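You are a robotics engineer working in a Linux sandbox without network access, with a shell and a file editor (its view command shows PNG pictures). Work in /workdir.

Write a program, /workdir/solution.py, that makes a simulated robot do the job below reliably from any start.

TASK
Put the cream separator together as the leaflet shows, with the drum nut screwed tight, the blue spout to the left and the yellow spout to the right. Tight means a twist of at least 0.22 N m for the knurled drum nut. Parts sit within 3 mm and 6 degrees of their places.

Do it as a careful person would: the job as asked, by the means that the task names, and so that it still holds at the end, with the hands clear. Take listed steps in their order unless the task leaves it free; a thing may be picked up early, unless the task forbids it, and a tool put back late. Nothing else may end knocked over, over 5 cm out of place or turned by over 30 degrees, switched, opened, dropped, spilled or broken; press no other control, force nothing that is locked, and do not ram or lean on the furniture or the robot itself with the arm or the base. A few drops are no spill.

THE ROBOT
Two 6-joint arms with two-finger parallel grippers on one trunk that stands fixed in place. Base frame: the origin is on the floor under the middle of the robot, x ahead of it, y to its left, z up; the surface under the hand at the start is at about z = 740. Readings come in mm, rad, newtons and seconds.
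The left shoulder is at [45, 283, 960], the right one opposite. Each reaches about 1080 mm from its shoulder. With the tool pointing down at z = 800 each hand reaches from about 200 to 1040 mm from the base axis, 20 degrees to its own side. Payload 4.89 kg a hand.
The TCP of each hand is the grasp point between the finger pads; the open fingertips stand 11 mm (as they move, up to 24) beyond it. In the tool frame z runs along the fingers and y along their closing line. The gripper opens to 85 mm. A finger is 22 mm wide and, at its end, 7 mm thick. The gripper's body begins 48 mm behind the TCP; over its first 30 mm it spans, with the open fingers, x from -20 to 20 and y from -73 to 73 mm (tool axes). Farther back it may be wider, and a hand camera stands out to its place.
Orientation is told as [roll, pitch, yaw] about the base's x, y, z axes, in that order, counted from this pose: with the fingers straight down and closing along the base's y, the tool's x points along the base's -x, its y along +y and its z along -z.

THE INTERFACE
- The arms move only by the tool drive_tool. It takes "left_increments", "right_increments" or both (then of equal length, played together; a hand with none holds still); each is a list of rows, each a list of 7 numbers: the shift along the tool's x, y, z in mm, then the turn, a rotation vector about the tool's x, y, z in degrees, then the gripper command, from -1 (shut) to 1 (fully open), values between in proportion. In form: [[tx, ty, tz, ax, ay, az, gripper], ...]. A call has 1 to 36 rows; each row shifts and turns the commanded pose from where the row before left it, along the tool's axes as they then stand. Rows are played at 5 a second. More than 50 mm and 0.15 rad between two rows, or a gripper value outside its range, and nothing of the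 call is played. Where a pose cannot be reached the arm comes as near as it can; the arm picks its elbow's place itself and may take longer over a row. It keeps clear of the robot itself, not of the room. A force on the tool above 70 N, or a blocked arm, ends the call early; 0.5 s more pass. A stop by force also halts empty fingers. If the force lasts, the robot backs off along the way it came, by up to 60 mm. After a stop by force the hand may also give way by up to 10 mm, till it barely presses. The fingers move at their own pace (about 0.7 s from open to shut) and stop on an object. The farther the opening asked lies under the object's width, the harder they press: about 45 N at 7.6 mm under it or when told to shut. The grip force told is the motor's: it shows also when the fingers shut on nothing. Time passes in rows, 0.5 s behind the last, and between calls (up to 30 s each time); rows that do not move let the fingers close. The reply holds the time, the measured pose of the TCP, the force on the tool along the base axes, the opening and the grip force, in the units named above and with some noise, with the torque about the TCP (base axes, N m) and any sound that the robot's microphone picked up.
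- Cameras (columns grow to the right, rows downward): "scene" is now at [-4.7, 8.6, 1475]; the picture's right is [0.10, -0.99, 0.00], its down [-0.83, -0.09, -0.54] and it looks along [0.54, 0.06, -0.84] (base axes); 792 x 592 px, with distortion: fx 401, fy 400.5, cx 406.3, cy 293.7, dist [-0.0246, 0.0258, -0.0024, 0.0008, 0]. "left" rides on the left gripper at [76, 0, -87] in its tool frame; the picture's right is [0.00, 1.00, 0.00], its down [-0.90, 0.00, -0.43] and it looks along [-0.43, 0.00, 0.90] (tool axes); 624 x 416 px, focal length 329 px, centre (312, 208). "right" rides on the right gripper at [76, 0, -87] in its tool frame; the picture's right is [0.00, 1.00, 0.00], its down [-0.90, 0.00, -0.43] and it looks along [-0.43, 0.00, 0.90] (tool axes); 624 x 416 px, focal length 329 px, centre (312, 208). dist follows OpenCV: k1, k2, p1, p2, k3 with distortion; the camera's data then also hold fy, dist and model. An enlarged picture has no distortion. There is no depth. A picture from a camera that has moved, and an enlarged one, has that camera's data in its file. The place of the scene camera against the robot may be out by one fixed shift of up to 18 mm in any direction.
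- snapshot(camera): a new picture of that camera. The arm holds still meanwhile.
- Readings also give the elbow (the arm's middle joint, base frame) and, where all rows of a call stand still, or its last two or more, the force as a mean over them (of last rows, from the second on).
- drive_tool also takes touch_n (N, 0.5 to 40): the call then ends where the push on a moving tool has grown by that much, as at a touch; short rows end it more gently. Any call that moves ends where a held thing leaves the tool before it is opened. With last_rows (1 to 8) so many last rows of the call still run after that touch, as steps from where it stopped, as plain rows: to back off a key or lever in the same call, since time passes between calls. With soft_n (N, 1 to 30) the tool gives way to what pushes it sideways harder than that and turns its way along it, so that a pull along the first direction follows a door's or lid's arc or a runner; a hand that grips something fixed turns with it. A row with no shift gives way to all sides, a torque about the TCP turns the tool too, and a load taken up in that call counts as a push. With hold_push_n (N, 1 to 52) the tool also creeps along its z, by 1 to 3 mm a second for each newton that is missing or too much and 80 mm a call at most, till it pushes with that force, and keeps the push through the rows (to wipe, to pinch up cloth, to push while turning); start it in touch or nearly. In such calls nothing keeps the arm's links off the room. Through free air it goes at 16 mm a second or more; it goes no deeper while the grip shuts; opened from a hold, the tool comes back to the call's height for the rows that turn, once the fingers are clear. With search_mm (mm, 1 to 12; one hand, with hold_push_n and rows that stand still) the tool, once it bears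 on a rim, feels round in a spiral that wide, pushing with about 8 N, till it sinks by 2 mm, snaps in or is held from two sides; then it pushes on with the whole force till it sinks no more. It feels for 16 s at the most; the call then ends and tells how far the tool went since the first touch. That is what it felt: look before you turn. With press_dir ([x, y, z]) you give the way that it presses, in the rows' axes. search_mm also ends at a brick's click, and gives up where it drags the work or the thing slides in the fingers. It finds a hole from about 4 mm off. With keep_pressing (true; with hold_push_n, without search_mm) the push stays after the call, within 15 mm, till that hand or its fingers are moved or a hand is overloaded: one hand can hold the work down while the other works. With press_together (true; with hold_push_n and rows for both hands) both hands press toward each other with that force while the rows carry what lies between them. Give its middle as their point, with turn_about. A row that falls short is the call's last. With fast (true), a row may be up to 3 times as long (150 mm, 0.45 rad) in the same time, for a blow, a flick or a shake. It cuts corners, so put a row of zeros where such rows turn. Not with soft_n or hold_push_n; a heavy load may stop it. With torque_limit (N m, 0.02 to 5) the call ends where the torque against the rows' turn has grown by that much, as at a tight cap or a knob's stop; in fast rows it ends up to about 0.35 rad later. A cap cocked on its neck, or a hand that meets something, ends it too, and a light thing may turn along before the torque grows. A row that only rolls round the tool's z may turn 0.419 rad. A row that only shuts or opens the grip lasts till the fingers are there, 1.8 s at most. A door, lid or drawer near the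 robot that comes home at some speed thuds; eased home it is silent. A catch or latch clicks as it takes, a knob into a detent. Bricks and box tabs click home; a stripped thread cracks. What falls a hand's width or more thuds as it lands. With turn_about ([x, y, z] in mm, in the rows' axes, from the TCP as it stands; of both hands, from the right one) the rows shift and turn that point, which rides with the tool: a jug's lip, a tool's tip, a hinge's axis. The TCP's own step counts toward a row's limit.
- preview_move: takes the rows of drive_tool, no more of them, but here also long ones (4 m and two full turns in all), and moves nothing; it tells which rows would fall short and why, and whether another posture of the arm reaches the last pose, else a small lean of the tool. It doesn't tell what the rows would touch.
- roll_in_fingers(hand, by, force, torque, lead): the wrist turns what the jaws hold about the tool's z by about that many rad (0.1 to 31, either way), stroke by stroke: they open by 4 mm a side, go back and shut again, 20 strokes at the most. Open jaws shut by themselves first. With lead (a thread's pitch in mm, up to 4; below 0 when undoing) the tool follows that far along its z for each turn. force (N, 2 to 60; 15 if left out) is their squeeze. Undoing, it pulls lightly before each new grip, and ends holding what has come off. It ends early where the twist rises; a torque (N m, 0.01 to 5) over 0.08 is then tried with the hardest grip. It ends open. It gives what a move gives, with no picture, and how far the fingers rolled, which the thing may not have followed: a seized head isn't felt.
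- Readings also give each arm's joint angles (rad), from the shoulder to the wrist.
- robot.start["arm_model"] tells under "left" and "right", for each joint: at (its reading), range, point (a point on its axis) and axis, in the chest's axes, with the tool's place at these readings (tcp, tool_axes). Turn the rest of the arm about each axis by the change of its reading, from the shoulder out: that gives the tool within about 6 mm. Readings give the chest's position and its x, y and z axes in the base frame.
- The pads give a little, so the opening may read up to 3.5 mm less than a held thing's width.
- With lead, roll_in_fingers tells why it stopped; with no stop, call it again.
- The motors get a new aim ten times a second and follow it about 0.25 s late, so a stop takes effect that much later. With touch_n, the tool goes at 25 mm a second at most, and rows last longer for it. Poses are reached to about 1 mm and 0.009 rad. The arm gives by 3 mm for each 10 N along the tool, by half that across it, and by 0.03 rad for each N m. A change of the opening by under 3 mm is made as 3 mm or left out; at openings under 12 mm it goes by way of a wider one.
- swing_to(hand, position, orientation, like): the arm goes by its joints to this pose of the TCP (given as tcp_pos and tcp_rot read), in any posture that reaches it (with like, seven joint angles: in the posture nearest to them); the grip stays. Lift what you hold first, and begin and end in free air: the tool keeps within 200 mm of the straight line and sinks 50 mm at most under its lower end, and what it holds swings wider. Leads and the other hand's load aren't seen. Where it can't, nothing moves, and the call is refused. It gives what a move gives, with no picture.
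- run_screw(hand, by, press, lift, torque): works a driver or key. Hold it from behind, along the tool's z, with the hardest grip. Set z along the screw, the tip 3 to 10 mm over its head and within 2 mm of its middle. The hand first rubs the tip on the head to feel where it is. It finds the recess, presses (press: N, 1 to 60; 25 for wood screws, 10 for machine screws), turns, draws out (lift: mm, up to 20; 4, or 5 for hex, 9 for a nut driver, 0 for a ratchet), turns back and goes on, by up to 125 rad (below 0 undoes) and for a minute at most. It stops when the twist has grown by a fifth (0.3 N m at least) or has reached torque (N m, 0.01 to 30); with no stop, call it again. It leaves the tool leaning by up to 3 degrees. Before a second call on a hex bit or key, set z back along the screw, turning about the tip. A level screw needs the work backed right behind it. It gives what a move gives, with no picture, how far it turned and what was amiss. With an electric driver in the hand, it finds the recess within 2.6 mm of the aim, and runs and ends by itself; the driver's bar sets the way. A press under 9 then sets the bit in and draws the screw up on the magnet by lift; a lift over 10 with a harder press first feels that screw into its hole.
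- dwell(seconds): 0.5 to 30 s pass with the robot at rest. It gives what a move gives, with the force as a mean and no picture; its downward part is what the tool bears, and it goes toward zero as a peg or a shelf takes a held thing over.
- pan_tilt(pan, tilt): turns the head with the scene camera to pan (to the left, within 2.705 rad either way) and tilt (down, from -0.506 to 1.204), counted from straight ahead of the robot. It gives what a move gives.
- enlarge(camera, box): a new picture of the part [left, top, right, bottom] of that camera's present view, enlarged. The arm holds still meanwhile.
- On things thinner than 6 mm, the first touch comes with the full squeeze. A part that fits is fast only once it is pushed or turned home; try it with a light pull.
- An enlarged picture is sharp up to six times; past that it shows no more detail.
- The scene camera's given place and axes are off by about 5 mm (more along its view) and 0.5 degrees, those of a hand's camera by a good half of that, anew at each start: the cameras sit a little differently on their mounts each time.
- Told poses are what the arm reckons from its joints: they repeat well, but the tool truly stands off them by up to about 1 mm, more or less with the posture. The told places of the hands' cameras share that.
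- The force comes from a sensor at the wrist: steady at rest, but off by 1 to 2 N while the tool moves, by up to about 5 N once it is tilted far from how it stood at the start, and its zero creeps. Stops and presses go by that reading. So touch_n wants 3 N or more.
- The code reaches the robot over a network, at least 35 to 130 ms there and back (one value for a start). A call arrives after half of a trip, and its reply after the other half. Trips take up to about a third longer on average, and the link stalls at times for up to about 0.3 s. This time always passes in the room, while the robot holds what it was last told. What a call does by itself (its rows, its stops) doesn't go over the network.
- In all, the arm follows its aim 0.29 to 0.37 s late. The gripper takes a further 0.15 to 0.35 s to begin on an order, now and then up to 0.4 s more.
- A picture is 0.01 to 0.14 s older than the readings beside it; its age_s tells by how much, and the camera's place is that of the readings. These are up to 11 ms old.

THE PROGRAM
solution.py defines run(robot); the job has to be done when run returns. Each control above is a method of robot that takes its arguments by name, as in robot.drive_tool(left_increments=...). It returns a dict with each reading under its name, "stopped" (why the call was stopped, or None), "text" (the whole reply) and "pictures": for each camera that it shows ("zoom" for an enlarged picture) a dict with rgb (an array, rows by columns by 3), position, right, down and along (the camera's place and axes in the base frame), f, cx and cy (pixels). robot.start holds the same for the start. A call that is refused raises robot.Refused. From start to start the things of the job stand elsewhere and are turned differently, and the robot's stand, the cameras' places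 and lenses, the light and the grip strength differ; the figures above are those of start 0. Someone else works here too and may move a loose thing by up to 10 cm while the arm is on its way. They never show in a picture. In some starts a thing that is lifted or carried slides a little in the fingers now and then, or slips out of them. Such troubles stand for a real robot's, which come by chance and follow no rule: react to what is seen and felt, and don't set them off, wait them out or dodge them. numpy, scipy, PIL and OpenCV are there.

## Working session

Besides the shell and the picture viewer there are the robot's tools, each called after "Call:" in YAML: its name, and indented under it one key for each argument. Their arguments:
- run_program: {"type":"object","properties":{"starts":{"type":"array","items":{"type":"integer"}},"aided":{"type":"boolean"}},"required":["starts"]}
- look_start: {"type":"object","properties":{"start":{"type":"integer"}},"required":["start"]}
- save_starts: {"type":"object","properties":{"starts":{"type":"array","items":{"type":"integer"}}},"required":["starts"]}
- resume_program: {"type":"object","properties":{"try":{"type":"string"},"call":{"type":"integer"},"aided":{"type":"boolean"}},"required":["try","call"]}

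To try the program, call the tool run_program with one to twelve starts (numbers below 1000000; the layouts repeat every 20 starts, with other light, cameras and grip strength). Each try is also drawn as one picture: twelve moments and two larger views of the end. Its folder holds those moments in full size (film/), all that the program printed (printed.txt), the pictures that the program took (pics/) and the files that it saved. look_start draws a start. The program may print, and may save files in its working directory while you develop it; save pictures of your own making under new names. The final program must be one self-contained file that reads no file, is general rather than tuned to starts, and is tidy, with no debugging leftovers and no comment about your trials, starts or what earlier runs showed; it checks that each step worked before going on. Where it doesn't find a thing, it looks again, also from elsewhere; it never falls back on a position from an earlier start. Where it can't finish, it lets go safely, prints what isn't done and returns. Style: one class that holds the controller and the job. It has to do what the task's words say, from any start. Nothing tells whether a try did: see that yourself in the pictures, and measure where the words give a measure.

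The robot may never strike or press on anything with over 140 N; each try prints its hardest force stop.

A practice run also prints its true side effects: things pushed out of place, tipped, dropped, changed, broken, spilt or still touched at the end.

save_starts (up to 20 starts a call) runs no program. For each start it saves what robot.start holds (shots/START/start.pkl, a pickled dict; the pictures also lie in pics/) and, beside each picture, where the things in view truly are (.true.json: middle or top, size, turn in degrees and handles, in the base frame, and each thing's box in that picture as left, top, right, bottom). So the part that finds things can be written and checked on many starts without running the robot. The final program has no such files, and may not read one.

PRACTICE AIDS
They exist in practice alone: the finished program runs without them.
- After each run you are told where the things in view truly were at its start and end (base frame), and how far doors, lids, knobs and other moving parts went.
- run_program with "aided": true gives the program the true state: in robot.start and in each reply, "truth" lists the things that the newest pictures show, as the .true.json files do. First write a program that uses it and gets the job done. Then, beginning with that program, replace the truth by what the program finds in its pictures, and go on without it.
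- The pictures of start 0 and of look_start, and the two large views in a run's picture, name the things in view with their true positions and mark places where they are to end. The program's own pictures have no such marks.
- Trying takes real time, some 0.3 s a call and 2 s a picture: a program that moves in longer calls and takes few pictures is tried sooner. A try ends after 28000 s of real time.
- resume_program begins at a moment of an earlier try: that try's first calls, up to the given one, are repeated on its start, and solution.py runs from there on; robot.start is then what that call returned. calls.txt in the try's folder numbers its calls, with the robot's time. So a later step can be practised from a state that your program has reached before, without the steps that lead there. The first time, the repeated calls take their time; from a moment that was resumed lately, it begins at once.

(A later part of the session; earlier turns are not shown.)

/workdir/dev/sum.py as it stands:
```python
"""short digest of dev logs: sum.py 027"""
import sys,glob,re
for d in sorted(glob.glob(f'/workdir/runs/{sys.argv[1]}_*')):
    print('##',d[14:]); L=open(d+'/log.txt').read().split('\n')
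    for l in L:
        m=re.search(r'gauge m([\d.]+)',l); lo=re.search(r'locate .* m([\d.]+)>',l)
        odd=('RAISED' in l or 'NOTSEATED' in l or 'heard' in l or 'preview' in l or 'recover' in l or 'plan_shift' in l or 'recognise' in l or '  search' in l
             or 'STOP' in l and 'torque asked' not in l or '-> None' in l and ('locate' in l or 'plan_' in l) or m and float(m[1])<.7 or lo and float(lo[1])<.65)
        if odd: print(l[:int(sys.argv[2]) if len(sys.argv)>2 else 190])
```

```bash
cd /workdir; for s in 35 37 39 24; do echo "#### $s"; awk '/===== install blue/{p=1} /===== install yellow/{exit} p' runs/034_start$s/log.txt | grep -v -E "verify|take_stock|locate|feel free|grip \[[a-z]*, 0\]" | cut -c1-175; done
```

```text
#### 35
[532s c233] ===== install blue spout
[537s c235]   plan_seating [<blue spout [297.  478.3 740. ] h-100.7 l0.0 m1.32>] -> <way yaw45 lean0 hold t0 w4 usual out0> left 
[546s c239]   feel touch at [341.1 435.9 816.2] vs goal [ 0.4  0.6 13.2] F[-0.6, 0.3, 0.2] w16.8
[551s c243]   search [<blue spout [296.5 479.5 739.6] h-100.0 l0.0 m1.32>] -> None  
[551s c244]   plan_seating [<blue spout [348.5 488.2 740. ] h-98.5 l0.0 m1.03>] -> <way yaw45 lean0 hold t0 w4 usual out0> left 
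[561s c249]   gauge m1.05 d_in_tool [0.  0.5 1. ] [ 0. -0. -0.] | true-est [-0.2  0.3  1.3] yaw-99.0 tilt0 v067_gauge_blue-spout
[571s c253]   gauge m0.95 d_in_tool [-0.1 -2.3  3.7] [ 2.3 -0.   0.3] | true-est [-0.3  0.1  1.8] yaw90.0 tilt2 v068_gauge_blue-spout
[579s c255]   feel touch at [419.5 137.3 900.5] vs goal [0.5 0.7 5.7] F[-0.6, 0.2, 0.1] w4.8
[581s c256]   grip [left, 3.20] -> 4.80  
[582s c257]   grip [left, 6.40] -> 6.00  
[584s c258]   grip [left, 14] -> 14.10  
[591s c261]   inspect [blue spout, 0] -> <blue spout [469.   97.9 839.8] h89.7 l1.7 m0.87> | true-est [ 0.1  0.3 -0.2] yaw90.0 tilt2 v069_inspect_blue-spout NOTSEATED 
[595s c263]   inspect [blue spout, 70] -> <blue spout [469.2  98.2 839.8] h87.5 l1.4 m0.89> | true-est [-1.   0.2 -0.3] yaw90.0 tilt2 v070_inspect_blue-spout NOTSEATED 
[600s c265]   inspect [blue spout, -70] -> <blue spout [468.7  97.9 839.8] h89.8 l1.7 m0.84> | true-est [ 0.4  0.3 -0.2] yaw90.0 tilt2 v071_inspect_blue-spout NOTSEATED 
[600s c265] install RAISED RuntimeError('the blue spout is not on its seat')
[600s c265] ===== recover 
[626s c282] ===== install blue spout
[626s c283]   plan_seating [<blue spout [469.2  98.2 839.8] h87.5 l1.4 m0.89>] -> <way yaw5 lean1 hold t0 w4 usual out0> left 
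[635s c288]   gauge m0.99 d_in_tool [-0.1  0.8  0.8] [-0.  0. -0.] | true-est [0.3 0.1 1.1] yaw90.0 tilt2 v082_gauge_blue-spout
[640s c292]   gauge m1.03 d_in_tool [-0.5 -2.7  4. ] [2.7 0.2 0.6] | true-est [ 0.8 -0.2  0.5] yaw89.0 tilt3 v083_gauge_blue-spout
[648s c294]   feel touch at [477.1  37.7 902. ] vs goal [1.  0.4 5.9] F[-0.1, 0.2, 0.6] w3.9
[650s c295]   grip [left, 3.20] -> 3.90  
[652s c296]   grip [left, 6.40] -> 6.00  
[653s c297]   grip [left, 14] -> 14.10  
[657s c300]   inspect [blue spout, 0] -> <blue spout [471.3  99.8 838.3] h89.7 l0.3 m0.91> | true-est [-0.4  0.  -0.2] yaw90.0 tilt0 v084_inspect_blue-spout 
#### 37
[514s c231] ===== install blue spout
[520s c233]   plan_seating [<blue spout [448.8 421.2 740. ] h170.3 l0.0 m1.31>] -> <way yaw-0 lean0 hold t0 w4 usual out0> left 
[528s c238]   gauge m1.03 d_in_tool [-0.2  0.2  0.8] [-0.  -0.  -1.7] | true-est [-0.3 -0.7  0.3] yaw175.0 tilt0 v065_gauge_blue-spout
[536s c242]   gauge m1.05 d_in_tool [-1.1  2.1  2.9] [-1.3 -0.1 -3.3] | true-est [-0.4  0.8  1.4] yaw93.0 tilt2 v066_gauge_blue-spout
[544s c244]   feel touch at [587.2 156.9 901.5] vs goal [ 0.3 -0.1  5.7] F[-0.3, -0.1, 0.7] w4.3
[546s c245]   grip [left, 3.20] -> 4.30  
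[548s c246]   grip [left, 6.40] -> 5.50  
[549s c247]   grip [left, 14] -> 13.60  
[555s c250]   inspect [blue spout, 0] -> <blue spout [528.7 156.7 840.3] h87.4 l4.1 m0.87> | true-est [-0.1  0.2  0.3] yaw87.0 tilt4 v067_inspect_blue-spout NOTSEATED 
[559s c252]   inspect [blue spout, 70] -> <blue spout [528.9 156.9 840.2] h87.7 l4.1 m0.90> | true-est [ 0.  -0.1  0.4] yaw87.0 tilt4 v068_inspect_blue-spout NOTSEATED 
[565s c254]   inspect [blue spout, -70] -> <blue spout [528.4 156.8 840.3] h87.2 l4.1 m0.86> | true-est [0.1 0.2 0.3] yaw87.0 tilt4 v069_inspect_blue-spout NOTSEATED 
[565s c254] install RAISED RuntimeError('the blue spout is not on its seat')
[565s c254] ===== recover 
[591s c271] ===== install blue spout
[591s c272]   plan_seating [<blue spout [528.9 156.9 840.2] h87.7 l4.1 m0.90>] -> <way yaw-4 lean4 hold t0 w4 usual out0> left 
[599s c277]   gauge m0.95 d_in_tool [-0.2  0.2  0.8] [ 0. -0.  0.] | true-est [-0.2  0.2  1.5] yaw87.0 tilt4 v080_gauge_blue-spout
[605s c281]   gauge m0.99 d_in_tool [-0.3 -2.4  3.4] [ 2.  -0.1  0.1] | true-est [-0.8 -0.   1.1] yaw90.0 tilt2 v081_gauge_blue-spout
[612s c283]   feel touch at [523.6  90.1 902.2] vs goal [ 0.6 -0.6  6. ] F[-0.4, 0.1, 1.6] w4.3
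[614s c284]   grip [left, 3.20] -> 4.30  
[615s c285]   grip [left, 6.40] -> 6.10  
[617s c286]   grip [left, 14] -> 13.90  
[621s c289]   inspect [blue spout, 0] -> <blue spout [525.5 152.8 838.3] h90.3 l0.1 m0.88> | true-est [-0.4  0.2 -0.2] yaw90.0 tilt0 v082_inspect_blue-spout 
#### 39
[504s c231] ===== install blue spout
[510s c233]   plan_seating [<blue spout [302.7 554.7 740. ] h-77.8 l0.0 m1.05>] -> <way yaw-30 lean0 hold t0 w4 usual out0> left 
[519s c238]   gauge m0.97 d_in_tool [0.4 0.1 0.8] [-0.  0.  0.] | true-est [-0.  -1.   0.7] yaw-77.0 tilt0 v065_gauge_blue-spout
[528s c242]   gauge m0.95 d_in_tool [0.8 2.1 3.9] [-1.9  0.7  0. ] | true-est [-0.8  0.1  1. ] yaw90.0 tilt2 v066_gauge_blue-spout
[536s c244]   feel touch at [428.4 102.4 901.7] vs goal [ 0.4 -1.4  4.9] F[0.0, -0.8, 0.8] w3.6
[538s c245]   grip [left, 3.20] -> 4.50  
[539s c246]   grip [left, 6.40] -> 6.70  
[541s c247]   grip [left, 14] -> 13.70  
[548s c250]   inspect [blue spout, 0] -> <blue spout [465.5 153.7 840.5] h89.5 l5.9 m0.81> | true-est [-0.8 -0.5  0. ] yaw90.0 tilt6 v067_inspect_blue-spout NOTSEATED 
[552s c252]   inspect [blue spout, 70] -> <blue spout [465.4 153.9 840.4] h89.8 l5.8 m0.78> | true-est [-0.6 -0.7  0.1] yaw90.0 tilt6 v068_inspect_blue-spout NOTSEATED 
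[559s c254]   inspect [blue spout, -70] -> <blue spout [465.3 153.2 840.3] h90.2 l6.0 m0.78> | true-est [-0.3  0.1  0.2] yaw90.0 tilt6 v069_inspect_blue-spout NOTSEATED 
[559s c254] install RAISED RuntimeError('the blue spout is not on its seat')
[559s c254] ===== recover 
[585s c271] ===== install blue spout
[585s c272]   plan_seating [<blue spout [465.5 153.7 840.5] h89.5 l5.9 m0.81>] -> <way yaw-6 lean6 hold t0 w4 usual out0> left 
[594s c277]   gauge m0.85 d_in_tool [0.4 0.  0.6] [ 0. -0. -0.] | true-est [-0.3  0.2  1.2] yaw90.0 tilt6 v080_gauge_blue-spout
[599s c281]   gauge m0.97 d_in_tool [-0.6 -2.1  2.9] [ 1.6 -0.2  0.3] | true-est [ 0.1 -0.1  1.5] yaw89.0 tilt2 v081_gauge_blue-spout
[607s c283]   feel touch at [464.8  88.2 901.6] vs goal [0.2 0.2 5.6] F[0.0, -1.1, 1.5] w3.9
[608s c284]   grip [left, 3.20] -> 3.90  
[610s c285]   grip [left, 6.40] -> 6.70  
[611s c286]   grip [left, 14] -> 14.00  
[615s c289]   inspect [blue spout, 0] -> <blue spout [470.7 150.4 838.1] h89.8 l0.2 m0.83> | true-est [-0.9 -0.4 -0.1] yaw90.0 tilt0 v082_inspect_blue-spout 
#### 24
[623s c287] ===== install blue spout
[629s c289]   plan_seating [<blue spout [406.9 481.2 740. ] h89.2 l0.0 m1.34>] -> <way yaw-0 lean0 hold t0 w4 usual out0> left 
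[637s c294]   gauge m1.05 d_in_tool [0.  0.4 0.9] [ 0.  0. -0.] | true-est [-0.6  0.5  0.7] yaw89.0 tilt0 v087_gauge_blue-spout
[646s c298]   gauge m1.01 d_in_tool [-0.6 -3.   3.8] [ 2.5 -0.1  0.5] | true-est [0.4 0.3 0.9] yaw89.0 tilt3 v088_gauge_blue-spout
[654s c300]   feel touch at [566.6  90.  901.3] vs goal [1.2 0.1 5.8] F[-0.5, -0.4, 1.5] w4.4
[656s c301]   grip [left, 3.20] -> 4.40  
[657s c302]   grip [left, 6.40] -> 6.00  
[659s c303]   grip [left, 14] -> 14.00  
[663s c306]   inspect [blue spout, 0] -> <blue spout [564.7 152.  838.3] h86.3 l0.0 m0.92> | true-est [ 0.4  0.1 -0.3] yaw87.0 tilt0 v089_inspect_blue-spout 
```

```bash
cd /workdir; awk '/===== install float/{p=1} /===== install bowl/{exit} p' runs/034_start38/log.txt | grep -v -E "verify" | cut -c1-175; echo; python3 dev/sum.py 034 150 | grep -v -E "blue|recover|RAISED" | head -50
```

```text
[617s c283] ===== install float
[617s c284]   plan_seating [<float [484.7 274.7 740. ] h0.0 l0.0 m1.18>] -> <way yaw-0 lean12 hold t12 w12.8 usual out0> left 
[621s c286]   locate  -> <float [486.1 275.  740.3] h0.0 l0.0 m0.80> | true-est [ 0.9  0.  -0.3] yaw-90.0 tilt0 v075_locate_float 
[625s c288]   feel free at [481.5 275.2 782. ] vs goal [ 0.5  0.2 -0.5] F[0.5, 1.0, 0.7] w27.6
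[625s c289]   gauge m0.87 d_in_tool [-0.1  0.1  0.7] [-0.  0. -0.] | true-est [ 0.6 -0.   0.4] yaw-90.0 tilt0 v076_gauge_float
[627s c290]   grip [left, 0] -> 12.80  
[632s c293]   gauge m0.91 d_in_tool [-0.2  0.1  0.8] [-0.  0.  0.] | true-est [0.1 0.2 0.6] yaw-90.0 tilt0 v077_gauge_float
[636s c295]   feel touch at [540.9 147.5 982.8] vs goal [-0.1  0.4  6.3] F[1.0, 0.9, 1.6] w12.8
[638s c296]   grip [left, 17] -> 16.80  
[641s c299]   inspect [float, 0.14] -> <float [545.9 147.4 940.7] h-0.0 l0.1 m0.65> | true-est [ 0.1 -0.4  0.3] yaw-90.0 tilt0 v078_inspect_float 

## 034_start20
## 034_start22
[202s c115]   gauge m0.14 d_in_tool [-0.9  0.1  0.4] [0. 0. 0.] | true-est [60.8 33.8 -0.1] yaw-91.0 tilt0 v036_gauge_disc
[206s c119]   search [<disc [561.4 -51.9 739.9] h0.0 l0.0 m1.31>] -> None  
[627s c295]    STOP stopped in row 7 (right hand): the held thing left the tool; the commanded pose is now the measured one
## 034_start24
[130s c74]    STOP stopped in row 6 (left hand): the held thing left the tool; the commanded pose is now the measured one
[173s c97]   locate  -> <seal [405.7 197.8 756. ] h0.0 l0.0 m0.52> | true-est [ 1.3  1.2 -1. ] yaw-87.0 tilt10 v035_locate_seal 
[178s c100]   gauge m0.46 d_in_tool [1.  0.4 3.1] [-0. -0.  0.] | true-est [ 2.5 -1.7  0.3] yaw-87.0 tilt10 v036_gauge_seal
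[400s c218]    STOP stopped in row 11 (right hand): the held thing left the tool; the commanded pose is now the measured one
[681s c316]    STOP stopped in row 7 (right hand): the held thing left the tool; the commanded pose is now the measured one
## 034_start31
## 034_start32
[160s c86]   gauge m0.02 d_in_tool [-0.1 -0.1  0. ] [-0.  0. -0.] | true-est [-72.8  24.1  -0.5] yaw79.0 tilt0 v028_gauge_disc
[165s c90]   search [<disc [635.7  -8.  740. ] h0.0 l0.0 m1.32>] -> None  
## 034_start33
## 034_start34
[214s c120]   gauge m0.07 d_in_tool [-0.2 -0.7 -0.1] [-0. -0.  0.] | true-est [ 4.4 77.4 -0.6] yaw-99.0 tilt0 v037_gauge_disc
[219s c124]   search [<disc [ 567.5 -188.7  740. ] h0.0 l0.0 m1.29>] -> None  
## 034_start35
## 034_start36
[343s c184]    STOP stopped in row 13 (right hand): the held thing left the tool; the commanded pose is now the measured one
## 034_start37
## 034_start38
[656s c307]    STOP stopped in row 5 (left hand): the held thing left the tool; the commanded pose is now the measured one
[698s c334]    STOP stopped in row 6 (left hand): the held thing left the tool; the commanded pose is now the measured one
[739s c361]    STOP stopped in row 6 (left hand): the held thing left the tool; the commanded pose is now the measured one
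## 034_start39
```

```bash
cd /workdir; ls; ls runs | tail -5; wc -l src/*
```

```text
__pycache__
dev
pics
runs
shots
solution.py
src
src_v1
src_v2
start0
t.png
t0.png
t1.png
034_start35
034_start36
034_start37
034_start38
034_start39
  176 src/a_head.py
  269 src/b_motion.py
  245 src/c_vision.py
  272 src/d_scene.py
  209 src/e_look.py
  199 src/f_plan.py
  322 src/g_job.py
 1692 total
```

```bash
cd /workdir; cat src/a_head.py src/b_motion.py
```

```text
"""Assembles a cream separator with two arms, guided by the hand cameras and by touch.

Every part is a body of revolution. Its pose is the middle of its foot (pos) and a rotation (rot)
whose z is the part's axis and whose x points along its tube, notches or lugs. Lengths are in mm,
angles in degrees.
"""
from collections import Counter
from functools import cache
from itertools import product
from types import SimpleNamespace as Record

import cv2
import numpy as np
from scipy.ndimage import (distance_transform_edt, gaussian_filter, gaussian_filter1d, label,
                           maximum_filter)
from scipy.optimize import least_squares
from scipy.spatial.transform import Rotation

TABLE = 740.0
UP = np.array([0.0, 0.0, 1.0])
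LEVEL = np.eye(3)
TOOL_DOWN = np.diag([-1.0, 1.0, -1.0])
CAMERA_PLACE = np.array([76.0, 0.0, -86.5])
CAMERA_AXES = np.array([[0, 1, 0], [-0.9026, 0, -0.4305], [-0.4305, 0, 0.9026]]).T
PICTURE = np.array([624, 416])
SHOULDER = np.array([60.0, 420.0, 960.0])
UPPER_ARM = 425
FOREARM = 392
WALL_GAP = 95
SIDE = {'left': 1, 'right': -1}
NEAR = (2, 2, 1, 0, 0, 0)
SURVEY_SHIFTS = (0, 60, -50)
# Where a hand's camera looks at the motor from: distance, yaw, tilt and offset to the side.
STANDS = [(200, -80, 5, 0), (260, 0, -25, -60), (200, 80, 5, 0), (200, 0, 15, 45),
          (200, -45, -10, 0), (200, 45, -10, 0), (300, 0, 0, 60)]

# Colours against the table's, as logarithms (brightness, red over green, blue over green),
# and how far each may stray.
COLOURS = {
    'cloth': ((0.0, 0.0, 0.0), (0.4, 0.07, 0.09)),
    'white': ((0.6, 0.07, 0.12), (0.22, 0.12, 0.15)),
    'dark': ((-0.8, 0.05, 0.12), (0.35, 0.15, 0.2)),
    'steel': ((0.1, 0.08, 0.05), (0.6, 0.16, 0.25)),
    'blue': ((-0.55, -0.45, 0.55), (0.4, 0.2, 0.2)),
    'yellow': ((-0.2, 0.3, -1.1), (0.45, 0.15, 0.4)),
    'brass': ((0.2, 0.25, -0.6), (0.5, 0.2, 0.5)),
    'orange': ((0.1, 0.65, -0.5), (0.4, 0.2, 0.3)),
    'red': ((0.0, 0.8, -0.05), (0.4, 0.2, 0.2)),
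    'green': ((-0.6, -0.6, -0.2), (0.4, 0.17, 0.17)),
}

# body: the outline of the half section as (radius, height). rings: its edges that a picture shows.
# tints: rings of known colour. bar: (radius, height, half width) along the tube, lugs or notches.
# rests: the heights over the table at which it may lie. plain: how well its rings match in a good
# picture. The most distinct parts come first.
PARTS = {
    'motor': Record(
        body=[(0, 0), (77, 0), (77, 22), (63.7, 72), (63.7, 104), (61.3, 104), (61.3, 66),
              (48.7, 66), (48.7, 74), (0, 74)],
        rings=[(63.5, 104), (61.3, 104), (48.5, 74)], tints=[(30, 74, 'dark')],
        bar=[(43, 80, 3.3), (44.5, 80, 3.3), (46, 80, 3.3)], rests=[0], plain=0.85),
    'bowl': Record(
        body=[(0, 0), (25, 0), (25, 7), (65, 22), (85, 50), (91, 82), (87.5, 82), (82, 50),
              (63, 25), (25, 10), (10.7, 10), (10.7, 26.5), (8.6, 26.5), (8.6, 3), (0, 3)],
        rings=[(91.1, 82), (87.6, 82), (10.8, 26.5), (8.5, 26.5)], tints=[(63, 25, 'steel')],
        bar=[], rests=[0], plain=0.85),
    'blue spout': Record(
        body=[(0, 0), (61, 0), (63.7, 6), (63.7, 52), (61.4, 52), (61.4, 30), (45, 35),
              (26.7, 74), (24.1, 74), (24.1, 5), (0, 5)],
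        rings=[(63.5, 52), (61.4, 52), (26.8, 74), (24.2, 74)], tints=[(36, 54, 'blue')],
        bar=[(85, 35.5, 8.6), (100, 33, 7.9), (113, 31, 7.3)], rests=[0], plain=0.85),
    'yellow spout': Record(
        body=[(0, 0), (61, 0), (63.7, 6), (63.7, 32), (61.4, 32), (61.4, 10), (45, 15),
              (26.7, 46), (24.1, 46), (24.1, 5), (0, 5)],
        rings=[(63.5, 32), (61.4, 32), (26.8, 46), (24.2, 46)], tints=[(36, 31, 'yellow')],
        bar=[(85, 16.5, 8.6), (100, 14, 7.9), (113, 12, 7.3)], rests=[0], plain=0.85),
    'chamber': Record(
        body=[(58.5, 0), (60.5, 0), (60.5, 6), (64, 6), (64, 8.5), (28.7, 30.7), (28.7, 62),
              (26.7, 62), (26.7, 33), (0, 33), (0, 28), (27, 28), (58.5, 8)],
        rings=[(63.9, 7.5), (28.7, 62), (26.6, 62)], tints=[(46, 19.5, 'white')],
        bar=[], rests=[0], plain=0.85),
    'base': Record(
        body=[(0, 0), (46.8, 0), (46.8, 8), (32, 8), (32, 11), (15, 11), (15, 29.5), (11.8, 29.5),
              (11.8, 105), (10.3, 105.5), (10.3, 117.5), (9.2, 119), (0, 119)],
        rings=[(46.8, 8), (31.9, 11), (9.3, 119), (6.9, 119)], tints=[(40, 8, 'steel')],
        bar=[(43, 8, 4.2), (44.3, 8, 4.2), (45.6, 8, 4.2)], rests=[0], plain=0.75),
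    'hood': Record(
        body=[(37, 0), (38.7, 0), (38.7, 51), (17, 80), (17, 91), (15.8, 92), (12.3, 92),
              (12.3, 80), (37, 50)],
        rings=[(15.9, 92), (12.3, 92), (38.6, 51), (38.7, 0.5)], tints=[(28, 66, 'steel')],
        bar=[], rests=[0], plain=0.65),
    'seal': Record(
        body=[(33.7, 0), (37.7, 0), (38.5, 1), (38.5, 5), (37.7, 6), (33.7, 6), (32.8, 5),
              (32.8, 1)],
        rings=[(38.5, 5), (32.8, 5), (38.5, 1), (32.8, 1), (37.7, 6), (33.7, 6)],
        tints=[(35.7, 6, 'red')], bar=[], rests=[16, 0], plain=0.75),
    'float': Record(
        body=[(0, 0), (20, 0), (22, 2), (22, 12.4), (19.8, 14), (6.5, 14), (6.5, 23), (5.6, 24),
              (0, 24)],
        rings=[(21.8, 12), (21.8, 2), (19.8, 14), (5.5, 24)], tints=[(15, 14, 'orange')],
        bar=[], rests=[0], plain=0.85),
    'parting disc': Record(
        body=[(30, 0), (31, 0), (15.4, 21), (15.4, 30), (12.3, 30), (12.3, 21)],
        rings=[(15.4, 30), (12.3, 30), (30.8, 0.3)], tints=[(23, 11, 'green')],
        bar=[], rests=[0], plain=0.85),
    'disc': Record(
        body=[(28, 0), (29.3, 0), (15.4, 19), (15.4, 27), (12.3, 27), (12.3, 19)],
        rings=[(15.4, 27), (12.3, 27), (28.9, 0.3)], tints=[(22, 10.5, 'steel')],
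        bar=[], rests=[0], plain=0.85),
    'nut': Record(
        body=[(11.4, 0), (18.5, 0), (18.5, 13), (17.9, 14), (11.4, 14)],
        rings=[(17.9, 14), (11.4, 14), (18.5, 0.7), (11.4, 0)], tints=[(15, 14, 'brass')],
        bar=[], rests=[0], plain=0.85),
    'stopper': Record(
        body=[(0, 1), (5.5, 1), (7, 3), (7, 17), (10, 17), (10, 19.5), (4.9, 23.5), (4.9, 80),
              (9, 80), (10.8, 82), (10.8, 97.5), (9, 99.5), (0, 99.5)],
        rings=[(10.8, 97.5), (10.8, 82), (10, 19.5), (7, 3)],
        tints=[(6, 100, 'dark'), (8, 22.5, 'dark')], bar=[], rests=[6], plain=0.55),
}

# The usual grip. height: of the fingertips over the part's foot. wall: the radius of the wall that
# is pinched, or 0 for a grip across the axis. tilts: of the tool. width, opening, release: the
# fingers' gap on the part, before and after.
# For a part that is hemmed in or has fallen over: other grips as (wall, height, width), and leans
# at which it may be left on the table: first those from which it rights itself, then its side.
GRIPS = {
    'base': Record(height=84, wall=0, tilts=[0], width=24, opening=46, release=42,
                   others=[(0, 45, 24), (0, 70, 24)], leans=[0, 15, 30]),
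    'seal': Record(height=0.6, wall=35.6, tilts=[-50], width=5.5, opening=17, release=13,
                   others=[(35.6, 4, 5.5)], leans=[0, 15, 30, 45]),
    'disc': Record(height=20.5, wall=0, tilts=[0], width=30.5, opening=48, release=42,
                   others=[(0, 23.5, 30.5), (0, 0.5, 58)], leans=[0, 15, 30, 45, 117]),
    'parting disc': Record(height=22.5, wall=0, tilts=[0], width=30.5, opening=48, release=42,
                           others=[(0, 26, 30.5), (0, 0.5, 61.5)], leans=[0, 15, 30, 45, 117]),
    'hood': Record(height=82.5, wall=0, tilts=[0], width=34, opening=52, release=46,
                   others=[(0, 87, 34), (0, 40, 77)], leans=[0, 15, 25, 90]),
    'nut': Record(height=2, wall=0, tilts=[0], width=37.4, opening=54, release=54,
                  others=[(0, 7, 37.4)], leans=[0, 15, 30, 45]),
    'blue spout': Record(height=39, wall=62.5, tilts=[0], width=4, opening=17, release=14,
                         others=[(62.5, 46, 4), (62.5, 10, 4)], leans=[0, 15, 30, 45]),
    'yellow spout': Record(height=19, wall=62.5, tilts=[0], width=4, opening=17, release=14,
                           others=[(62.5, 26, 4), (60, 2, 4)], leans=[0, 15, 30, 45, 60]),
    'chamber': Record(height=42, wall=0, tilts=[0, -15, 15], width=57.5, opening=74, release=70,
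                      others=[(0, 50, 57.5)], leans=[0, 15, 30, 45, 123]),
    'float': Record(height=16, wall=0, tilts=[0, -12, 12], width=12.8, opening=28, release=17,
                    others=[(0, 20, 12.8), (0, 7, 44)], leans=[0, 15, 30, 45]),
    'bowl': Record(height=14, wall=0, tilts=[0], width=21, opening=38, release=34,
                   others=[(0, 21, 21), (88.5, 74, 4)], leans=[0, 15]),
    'stopper': Record(height=80, wall=0, tilts=[0], width=22, opening=42, release=38,
                      others=[(0, 90, 22), (0, 62, 9.8)], leans=[0]),
}

# In the finished separator. height: of the part's foot over the table. on: the part that centres
# it. shows: the least evidence in a picture that it is there. lean: the most when it is seated.
SEATS = {
    'base': Record(height=74, on='motor', shows=0.6, lean=1.5),
    'seal': Record(height=82, on='base', shows=0.28, lean=1.6),
    'disc': Record(height=86.5, on='base', shows=0.5, lean=3.0),
    'parting disc': Record(height=135, on='base', shows=0.14, lean=3.0),
    'hood': Record(height=88, on='base', shows=0.75, lean=2.0),
    'nut': Record(height=180, on='base', shows=0.5, lean=3.5),
    'blue spout': Record(height=98, on='motor', shows=0.35, lean=1.1),
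    'yellow spout': Record(height=144, on='motor', shows=0.4, lean=1.1),
    'chamber': Record(height=170, on='motor', shows=0.35, lean=1.8),
    'float': Record(height=201, on='chamber', shows=0.24, lean=3.5),
    'bowl': Record(height=224, on='motor', shows=0.6, lean=1.8),
    'stopper': Record(height=233, on='bowl', shows=0.8, lean=3.5),
}
DISC_PITCH = 8.0
NUT_TRAVEL = 6.0
NUT_TORQUE = 0.35
ORDER = ['base', 'seal'] + ['disc'] * 6 + ['parting disc', 'hood', 'nut', 'blue spout',
                                           'yellow spout', 'chamber', 'float', 'bowl', 'stopper']


class SeparatorJob:
    def __init__(self, robot):
        self.robot = robot
        self.state = robot.start
        self.aim = {hand: self.pose(hand) for hand in SIDE}
        self.opening = {hand: 85.0 for hand in SIDE}
        self.offsets = {hand: np.zeros(6) for hand in SIDE}
        self.axis = {hand: np.zeros(2) for hand in SIDE}
        self.cloth = {}
        self.edges_of_table = None
        self.leaflet = None
        self.board = []
        self.loose = []
        self.stack = []
        self.mistaken = []
        self.hand = None
        self.hold = None
        self.load = None
        self.tight = False

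    # ------------------------------------------------------------------ moving

    def call(self, control, **arguments):
        try:
            reply = getattr(self.robot, control)(**arguments)
        except self.robot.Refused as error:
            raise RuntimeError(f'{control} was refused ({error})') from error
        if 'left_tcp_pos' in reply:
            self.state = reply
        return reply

    def pose(self, hand):
        rot = Rotation.from_euler('xyz', self.state[hand + '_tcp_rot']).as_matrix() @ TOOL_DOWN
        return np.array(self.state[hand + '_tcp_pos'], float), rot

    @staticmethod
    def yaw(rot):
        return np.degrees(np.arctan2(-rot[0, 1], rot[1, 1]))

    def path(self, start, goals, pace):
        """Poses at most a row apart through the goals; the wrist never turns through the back."""
        poses = []
        for goal in goals:
            yaws = self.yaw(start[1]), self.yaw(goal[1])
            first, last = self.turn('z', -yaws[0]) @ start[1], self.turn('z', -yaws[1]) @ goal[1]
            swing = Rotation.from_matrix(first.T @ last).as_rotvec()
            angle = np.radians(abs(yaws[1] - yaws[0])) + np.linalg.norm(swing)
            count = int(np.ceil(max(np.linalg.norm(goal[0] - start[0]) / pace, angle / 0.145, 0.5)))
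            for share in np.arange(1, count + 1) / count:
                rot = self.turn('z', np.interp(share, (0, 1), yaws)) @ first
                poses.append((start[0] + share * (goal[0] - start[0]),
                              rot @ Rotation.from_rotvec(share * swing).as_matrix()))
            start = goal
        return poses

    def rows(self, hand, start, poses):
        rows = []
        for pos, rot in poses:
            spin = np.degrees(Rotation.from_matrix(start[1].T @ rot).as_rotvec())
            row = np.r_[(pos - start[0]) @ start[1], spin, self.opening[hand] / 42.5 - 1]
            rows.append(row.tolist())
            start = pos, rot
        return rows

    def drive(self, paths, **options):
        """Plays poses for one or both hands. Tells why it stopped early, or None."""
        length = max(map(len, paths.values()))
        paths = {hand: poses + poses[-1:] * (length - len(poses)) for hand, poses in paths.items()}
        for first in range(0, length, 36):
            pieces = {hand: poses[first:first + 36] for hand, poses in paths.items()}
            rows = {hand + '_increments': self.rows(hand, self.aim[hand], poses)
                    for hand, poses in pieces.items()}
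            stopped = self.call('drive_tool', **rows, **options)['stopped']
            for hand, poses in pieces.items():
                self.aim[hand] = self.pose(hand) if stopped or 'soft_n' in options else poses[-1]
            if stopped:
                return stopped
        return None

    def move(self, goals, pace=45):
        """Moves hands through free air: goals holds a list of poses for each."""
        paths = {hand: self.path(self.aim[hand], poses, pace) + poses[-1:]
                 for hand, poses in goals.items()}
        stopped = self.drive(paths)
        if stopped:
            raise RuntimeError(stopped)
        for hand in goals:
            # The aim is known only by reckoning, so it is drawn toward the readings.
            (aim, aim_rot), (pos, rot) = self.aim[hand], self.pose(hand)
            if np.linalg.norm(pos - aim) > 8:
                self.aim[hand] = pos, rot
                raise RuntimeError(f'the {hand} arm fell short')
            error = Rotation.from_matrix(rot @ aim_rot.T).as_rotvec()
            self.aim[hand] = (aim + 0.4 * (pos - aim),
                              Rotation.from_rotvec(0.4 * error).as_matrix() @ aim_rot)

    def feel(self, hand, pos, rot, gentle=0.0, **options):
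        """Moves until it gets there or touches something; the last stretch (mm) goes gently."""
        way = pos - self.aim[hand][0]
        near = pos - way * min(gentle / max(np.linalg.norm(way), 1e-6), 1), rot
        poses = self.path(self.aim[hand], [near], 5) + self.path(near, [(pos, rot)], 2)
        return self.drive({hand: poses}, touch_n=6, **options)

    def grip(self, hand, opening):
        self.opening[hand] = opening
        self.drive({hand: [self.aim[hand]]})
        return self.state[hand + '_width']

    def reachable(self, hand, goals):
        start, poses = self.aim[hand], []
        for goal in goals:
            leg = self.path(start, [goal], 60)
            poses += leg[::-1][::6][::-1]
            start = goal
        rows = self.rows(hand, self.aim[hand], poses)
        return 'every row is in reach' in self.call('preview_move', **{hand + '_increments': rows})

    # ------------------------------------------------------------------ keeping clear

    @cache
    def hand_balls(self, opening):
        """The gripper and its camera as balls (x, y, z, radius) in the tool frame."""
        balls = [(0, 0, -88, 40), (0, 0, -150, 44), (0, 0, -242, 60), (60, 0, -105, 15),
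                 (85, 0, -97, 20), (-48, 0, -102, 24)]
        for box in self.finger_boxes(opening):
            radius = np.diff(box).min() / 2
            lines = [np.linspace(low + radius, high - radius, round((high - low) / radius / 1.4))
                     for low, high in box]
            finger = [(*p, radius) for p in product(*lines)] + [(*p, 0) for p in product(*box)]
            balls += [(x, side * y, z, r) for x, y, z, r in finger for side in (1, -1)]
        return np.array(balls)

    @cache
    def part_balls(self, name):
        """A part's surface as balls in its own frame."""
        body = np.array(PARTS[name].body)
        outline = np.vstack([np.linspace(a, b, int(np.linalg.norm(b - a) / 15) + 1, endpoint=False)
                             for a, b in zip(body, np.roll(body, -1, 0))])
        points = np.vstack([self.circle(r, z, np.linspace(0, 360, 4 * int(r / 9 + 2) + 1))
                            for r, z in outline])
        tube = [(r, 0, z, half) for r, z, half in PARTS[name].bar if 'spout' in name]
        return np.vstack([np.c_[points, np.zeros(len(points))], *tube])

    @staticmethod
    def placed(balls, pos, rot):
        return np.c_[pos + balls[:, :3] @ rot.T, balls[:, 3]]

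    def surface(self, thing):
        return self.placed(self.part_balls(thing.name), thing.pos, thing.rot)

    @staticmethod
    def arm(hand, pos, rot):
        """The wrist and forearm as balls, and how far (mm) the arm is from its limits of reach."""
        side, wrist = SIDE[hand], pos - 242 * rot[:, 2]
        shoulder = SHOULDER * [1, side, 1]
        out = (wrist - shoulder)[:2]
        bearing = np.arctan2(out[1], out[0]) + side * np.arcsin(134 / max(np.hypot(*out), 135))
        across = np.array([-np.sin(bearing), np.cos(bearing), 0])
        inward = np.cross(across, rot[:, 2])
        joint = wrist + 100 * inward / np.linalg.norm(inward)
        heel = joint + 127 * side * across
        span = np.linalg.norm(heel - shoulder)
        bend = np.arccos(np.clip((FOREARM ** 2 + span ** 2 - UPPER_ARM ** 2) / (2 * FOREARM * span),
                                 -1, 1))
        forearm = Rotation.from_rotvec(bend * across).apply((shoulder - heel) / span)
        balls = [(*joint, 60), (*heel, 60)] + [(*heel + up * forearm, 45) for up in (100, 190)]
        return np.array(balls), min(span - 155, UPPER_ARM + FOREARM - span - 5)

    def sweep(self, hand, poses, opening, held=None):
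        """The balls of a hand, its arm and what it holds at each pose."""
        own = self.hand_balls(round(opening))
        if held is not None:
            own = np.vstack([own, self.surface(held)])
        return np.array([np.vstack([self.placed(own, *pose), self.arm(hand, *pose)[0]])
                         for pose in poses])

    def distance(self, thing, points):
        """How far points are from a part."""
        local = (points - thing.pos) @ thing.rot
        gaps = self.outside(thing.name, local)
        if 'spout' in thing.name:
            radii, heights, _ = np.transpose(PARTS[thing.name].bar)
            along = np.clip(local[..., 0], 60, 115)
            tube = np.stack([along, 0 * along, np.interp(along, radii, heights)], -1)
            gaps = np.minimum(gaps, np.linalg.norm(local - tube, axis=-1) - 9)
        return gaps

    def gaps(self, balls, things, board=True):
        """For each set of balls the least gap to the things, the leaflet and the drying board."""
        points = balls[..., :3]
        x, y, z = np.moveaxis(points - TABLE * UP, -1, 0)
        gaps = [np.full(x.shape, 500.0)] + [self.distance(thing, points) for thing in things]
        if self.leaflet:
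            front, right, left = self.leaflet
            face = 0.96 * (front - 10 - x) + 0.27 * z
            gaps.append(np.max([face, right - y, y - left, z - 270], 0))
        if board:
            gaps += [np.maximum(np.hypot(x - u, y - v) - 52, z - 18) for u, v in self.board]
        return (np.min(gaps, 0) - balls[..., 3]).min(-1)

    @staticmethod
    def over_table(balls):
        return (balls[..., 2] - balls[..., 3]).min(-1) - TABLE

    def clearance(self, hand, poses, opening, things, board=True):
        """The least gap of a hand at these poses to things, walls and the limits of its reach.

        Only the fingers may come close to the table.
        """
        balls = self.sweep(hand, poses, opening)
        if self.over_table(balls).min() < 0.3:
            return -1
        x, y, _, radius = balls.T
        _, back, right, left = self.edges_of_table
        walls = np.min([back + 20 - x, y - right + WALL_GAP, left + WALL_GAP - y], 0) - radius
        return min(self.gaps(balls, things, board).min(), walls.min(),
                   self.over_table(balls[balls[..., 3] > 12]),
                   *(self.arm(hand, *pose)[1] for pose in poses))

    @staticmethod
    def carried(held, pose):
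        """Where a part that is held (its pose in the tool frame) is at a pose of the tool."""
        return Record(name=held.name, pos=pose[0] + pose[1] @ held.pos, rot=pose[1] @ held.rot)

    @staticmethod
    def in_tool(thing, pose):
        pos, rot = pose
        return Record(name=thing.name, pos=(thing.pos - pos) @ rot, rot=rot.T @ thing.rot)

    def route(self, hand, goal):
        """A way over everything to a pose; a part is carried no higher than it has to be."""
        start, held = self.aim[hand], self.load if hand == self.hand else None
        level = (min if held else max)(start[0][2], goal[0][2])
        ends = [(np.r_[pos[:2], level], rot) for pos, rot in (start, goal)]
        poses = ends[:1] + self.path(ends[0], ends[1:], 30)
        opening = self.state[hand + '_width']
        balls = self.sweep(hand, poses, opening if held else max(opening, self.opening[hand]), held)
        rises = np.zeros(len(poses))
        for _ in range(40):
            raised = balls + rises[:, None, None] * [0, 0, 1, 0]
            gaps = np.minimum(self.gaps(raised, self.stack + self.loose), self.over_table(raised))
            if gaps.min() > 14:
                break
            rises = self.hill(np.maximum(rises, maximum_filter((rises + 10) * (gaps <= 14), 3)))
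        rises[[0, -1]] = np.maximum(rises[[0, -1]], [start[0][2] - level, goal[0][2] - level])
        rises = self.hill(rises)
        corners = np.r_[True, np.diff(rises, 2) != 0, True]
        return [(pos + rise * UP, rot) for (pos, rot), rise, corner in zip(poses, rises, corners)
                if corner] + [goal]

    @staticmethod
    def hill(heights):
        """A profile with its dips filled."""
        highest = np.maximum.accumulate
        return np.minimum(highest(heights), highest(heights[::-1])[::-1])

    def travel(self, hand, pos, rot, opening=None):
        if opening is not None:
            self.opening[hand] = opening
        self.move({hand: self.route(hand, (pos, rot))}, 35 if self.load else 45)

    def park(self, hand):
        pos = np.array([430.0, 370 * SIDE[hand], 1100])
        if np.linalg.norm(self.aim[hand][0] - pos) > 20:
            self.travel(hand, pos, self.tool(), 85)

    def use(self, hand):
        """Takes the other hand out of the way."""
        self.park('right' if hand == 'left' else 'left')
        self.hand = hand
```

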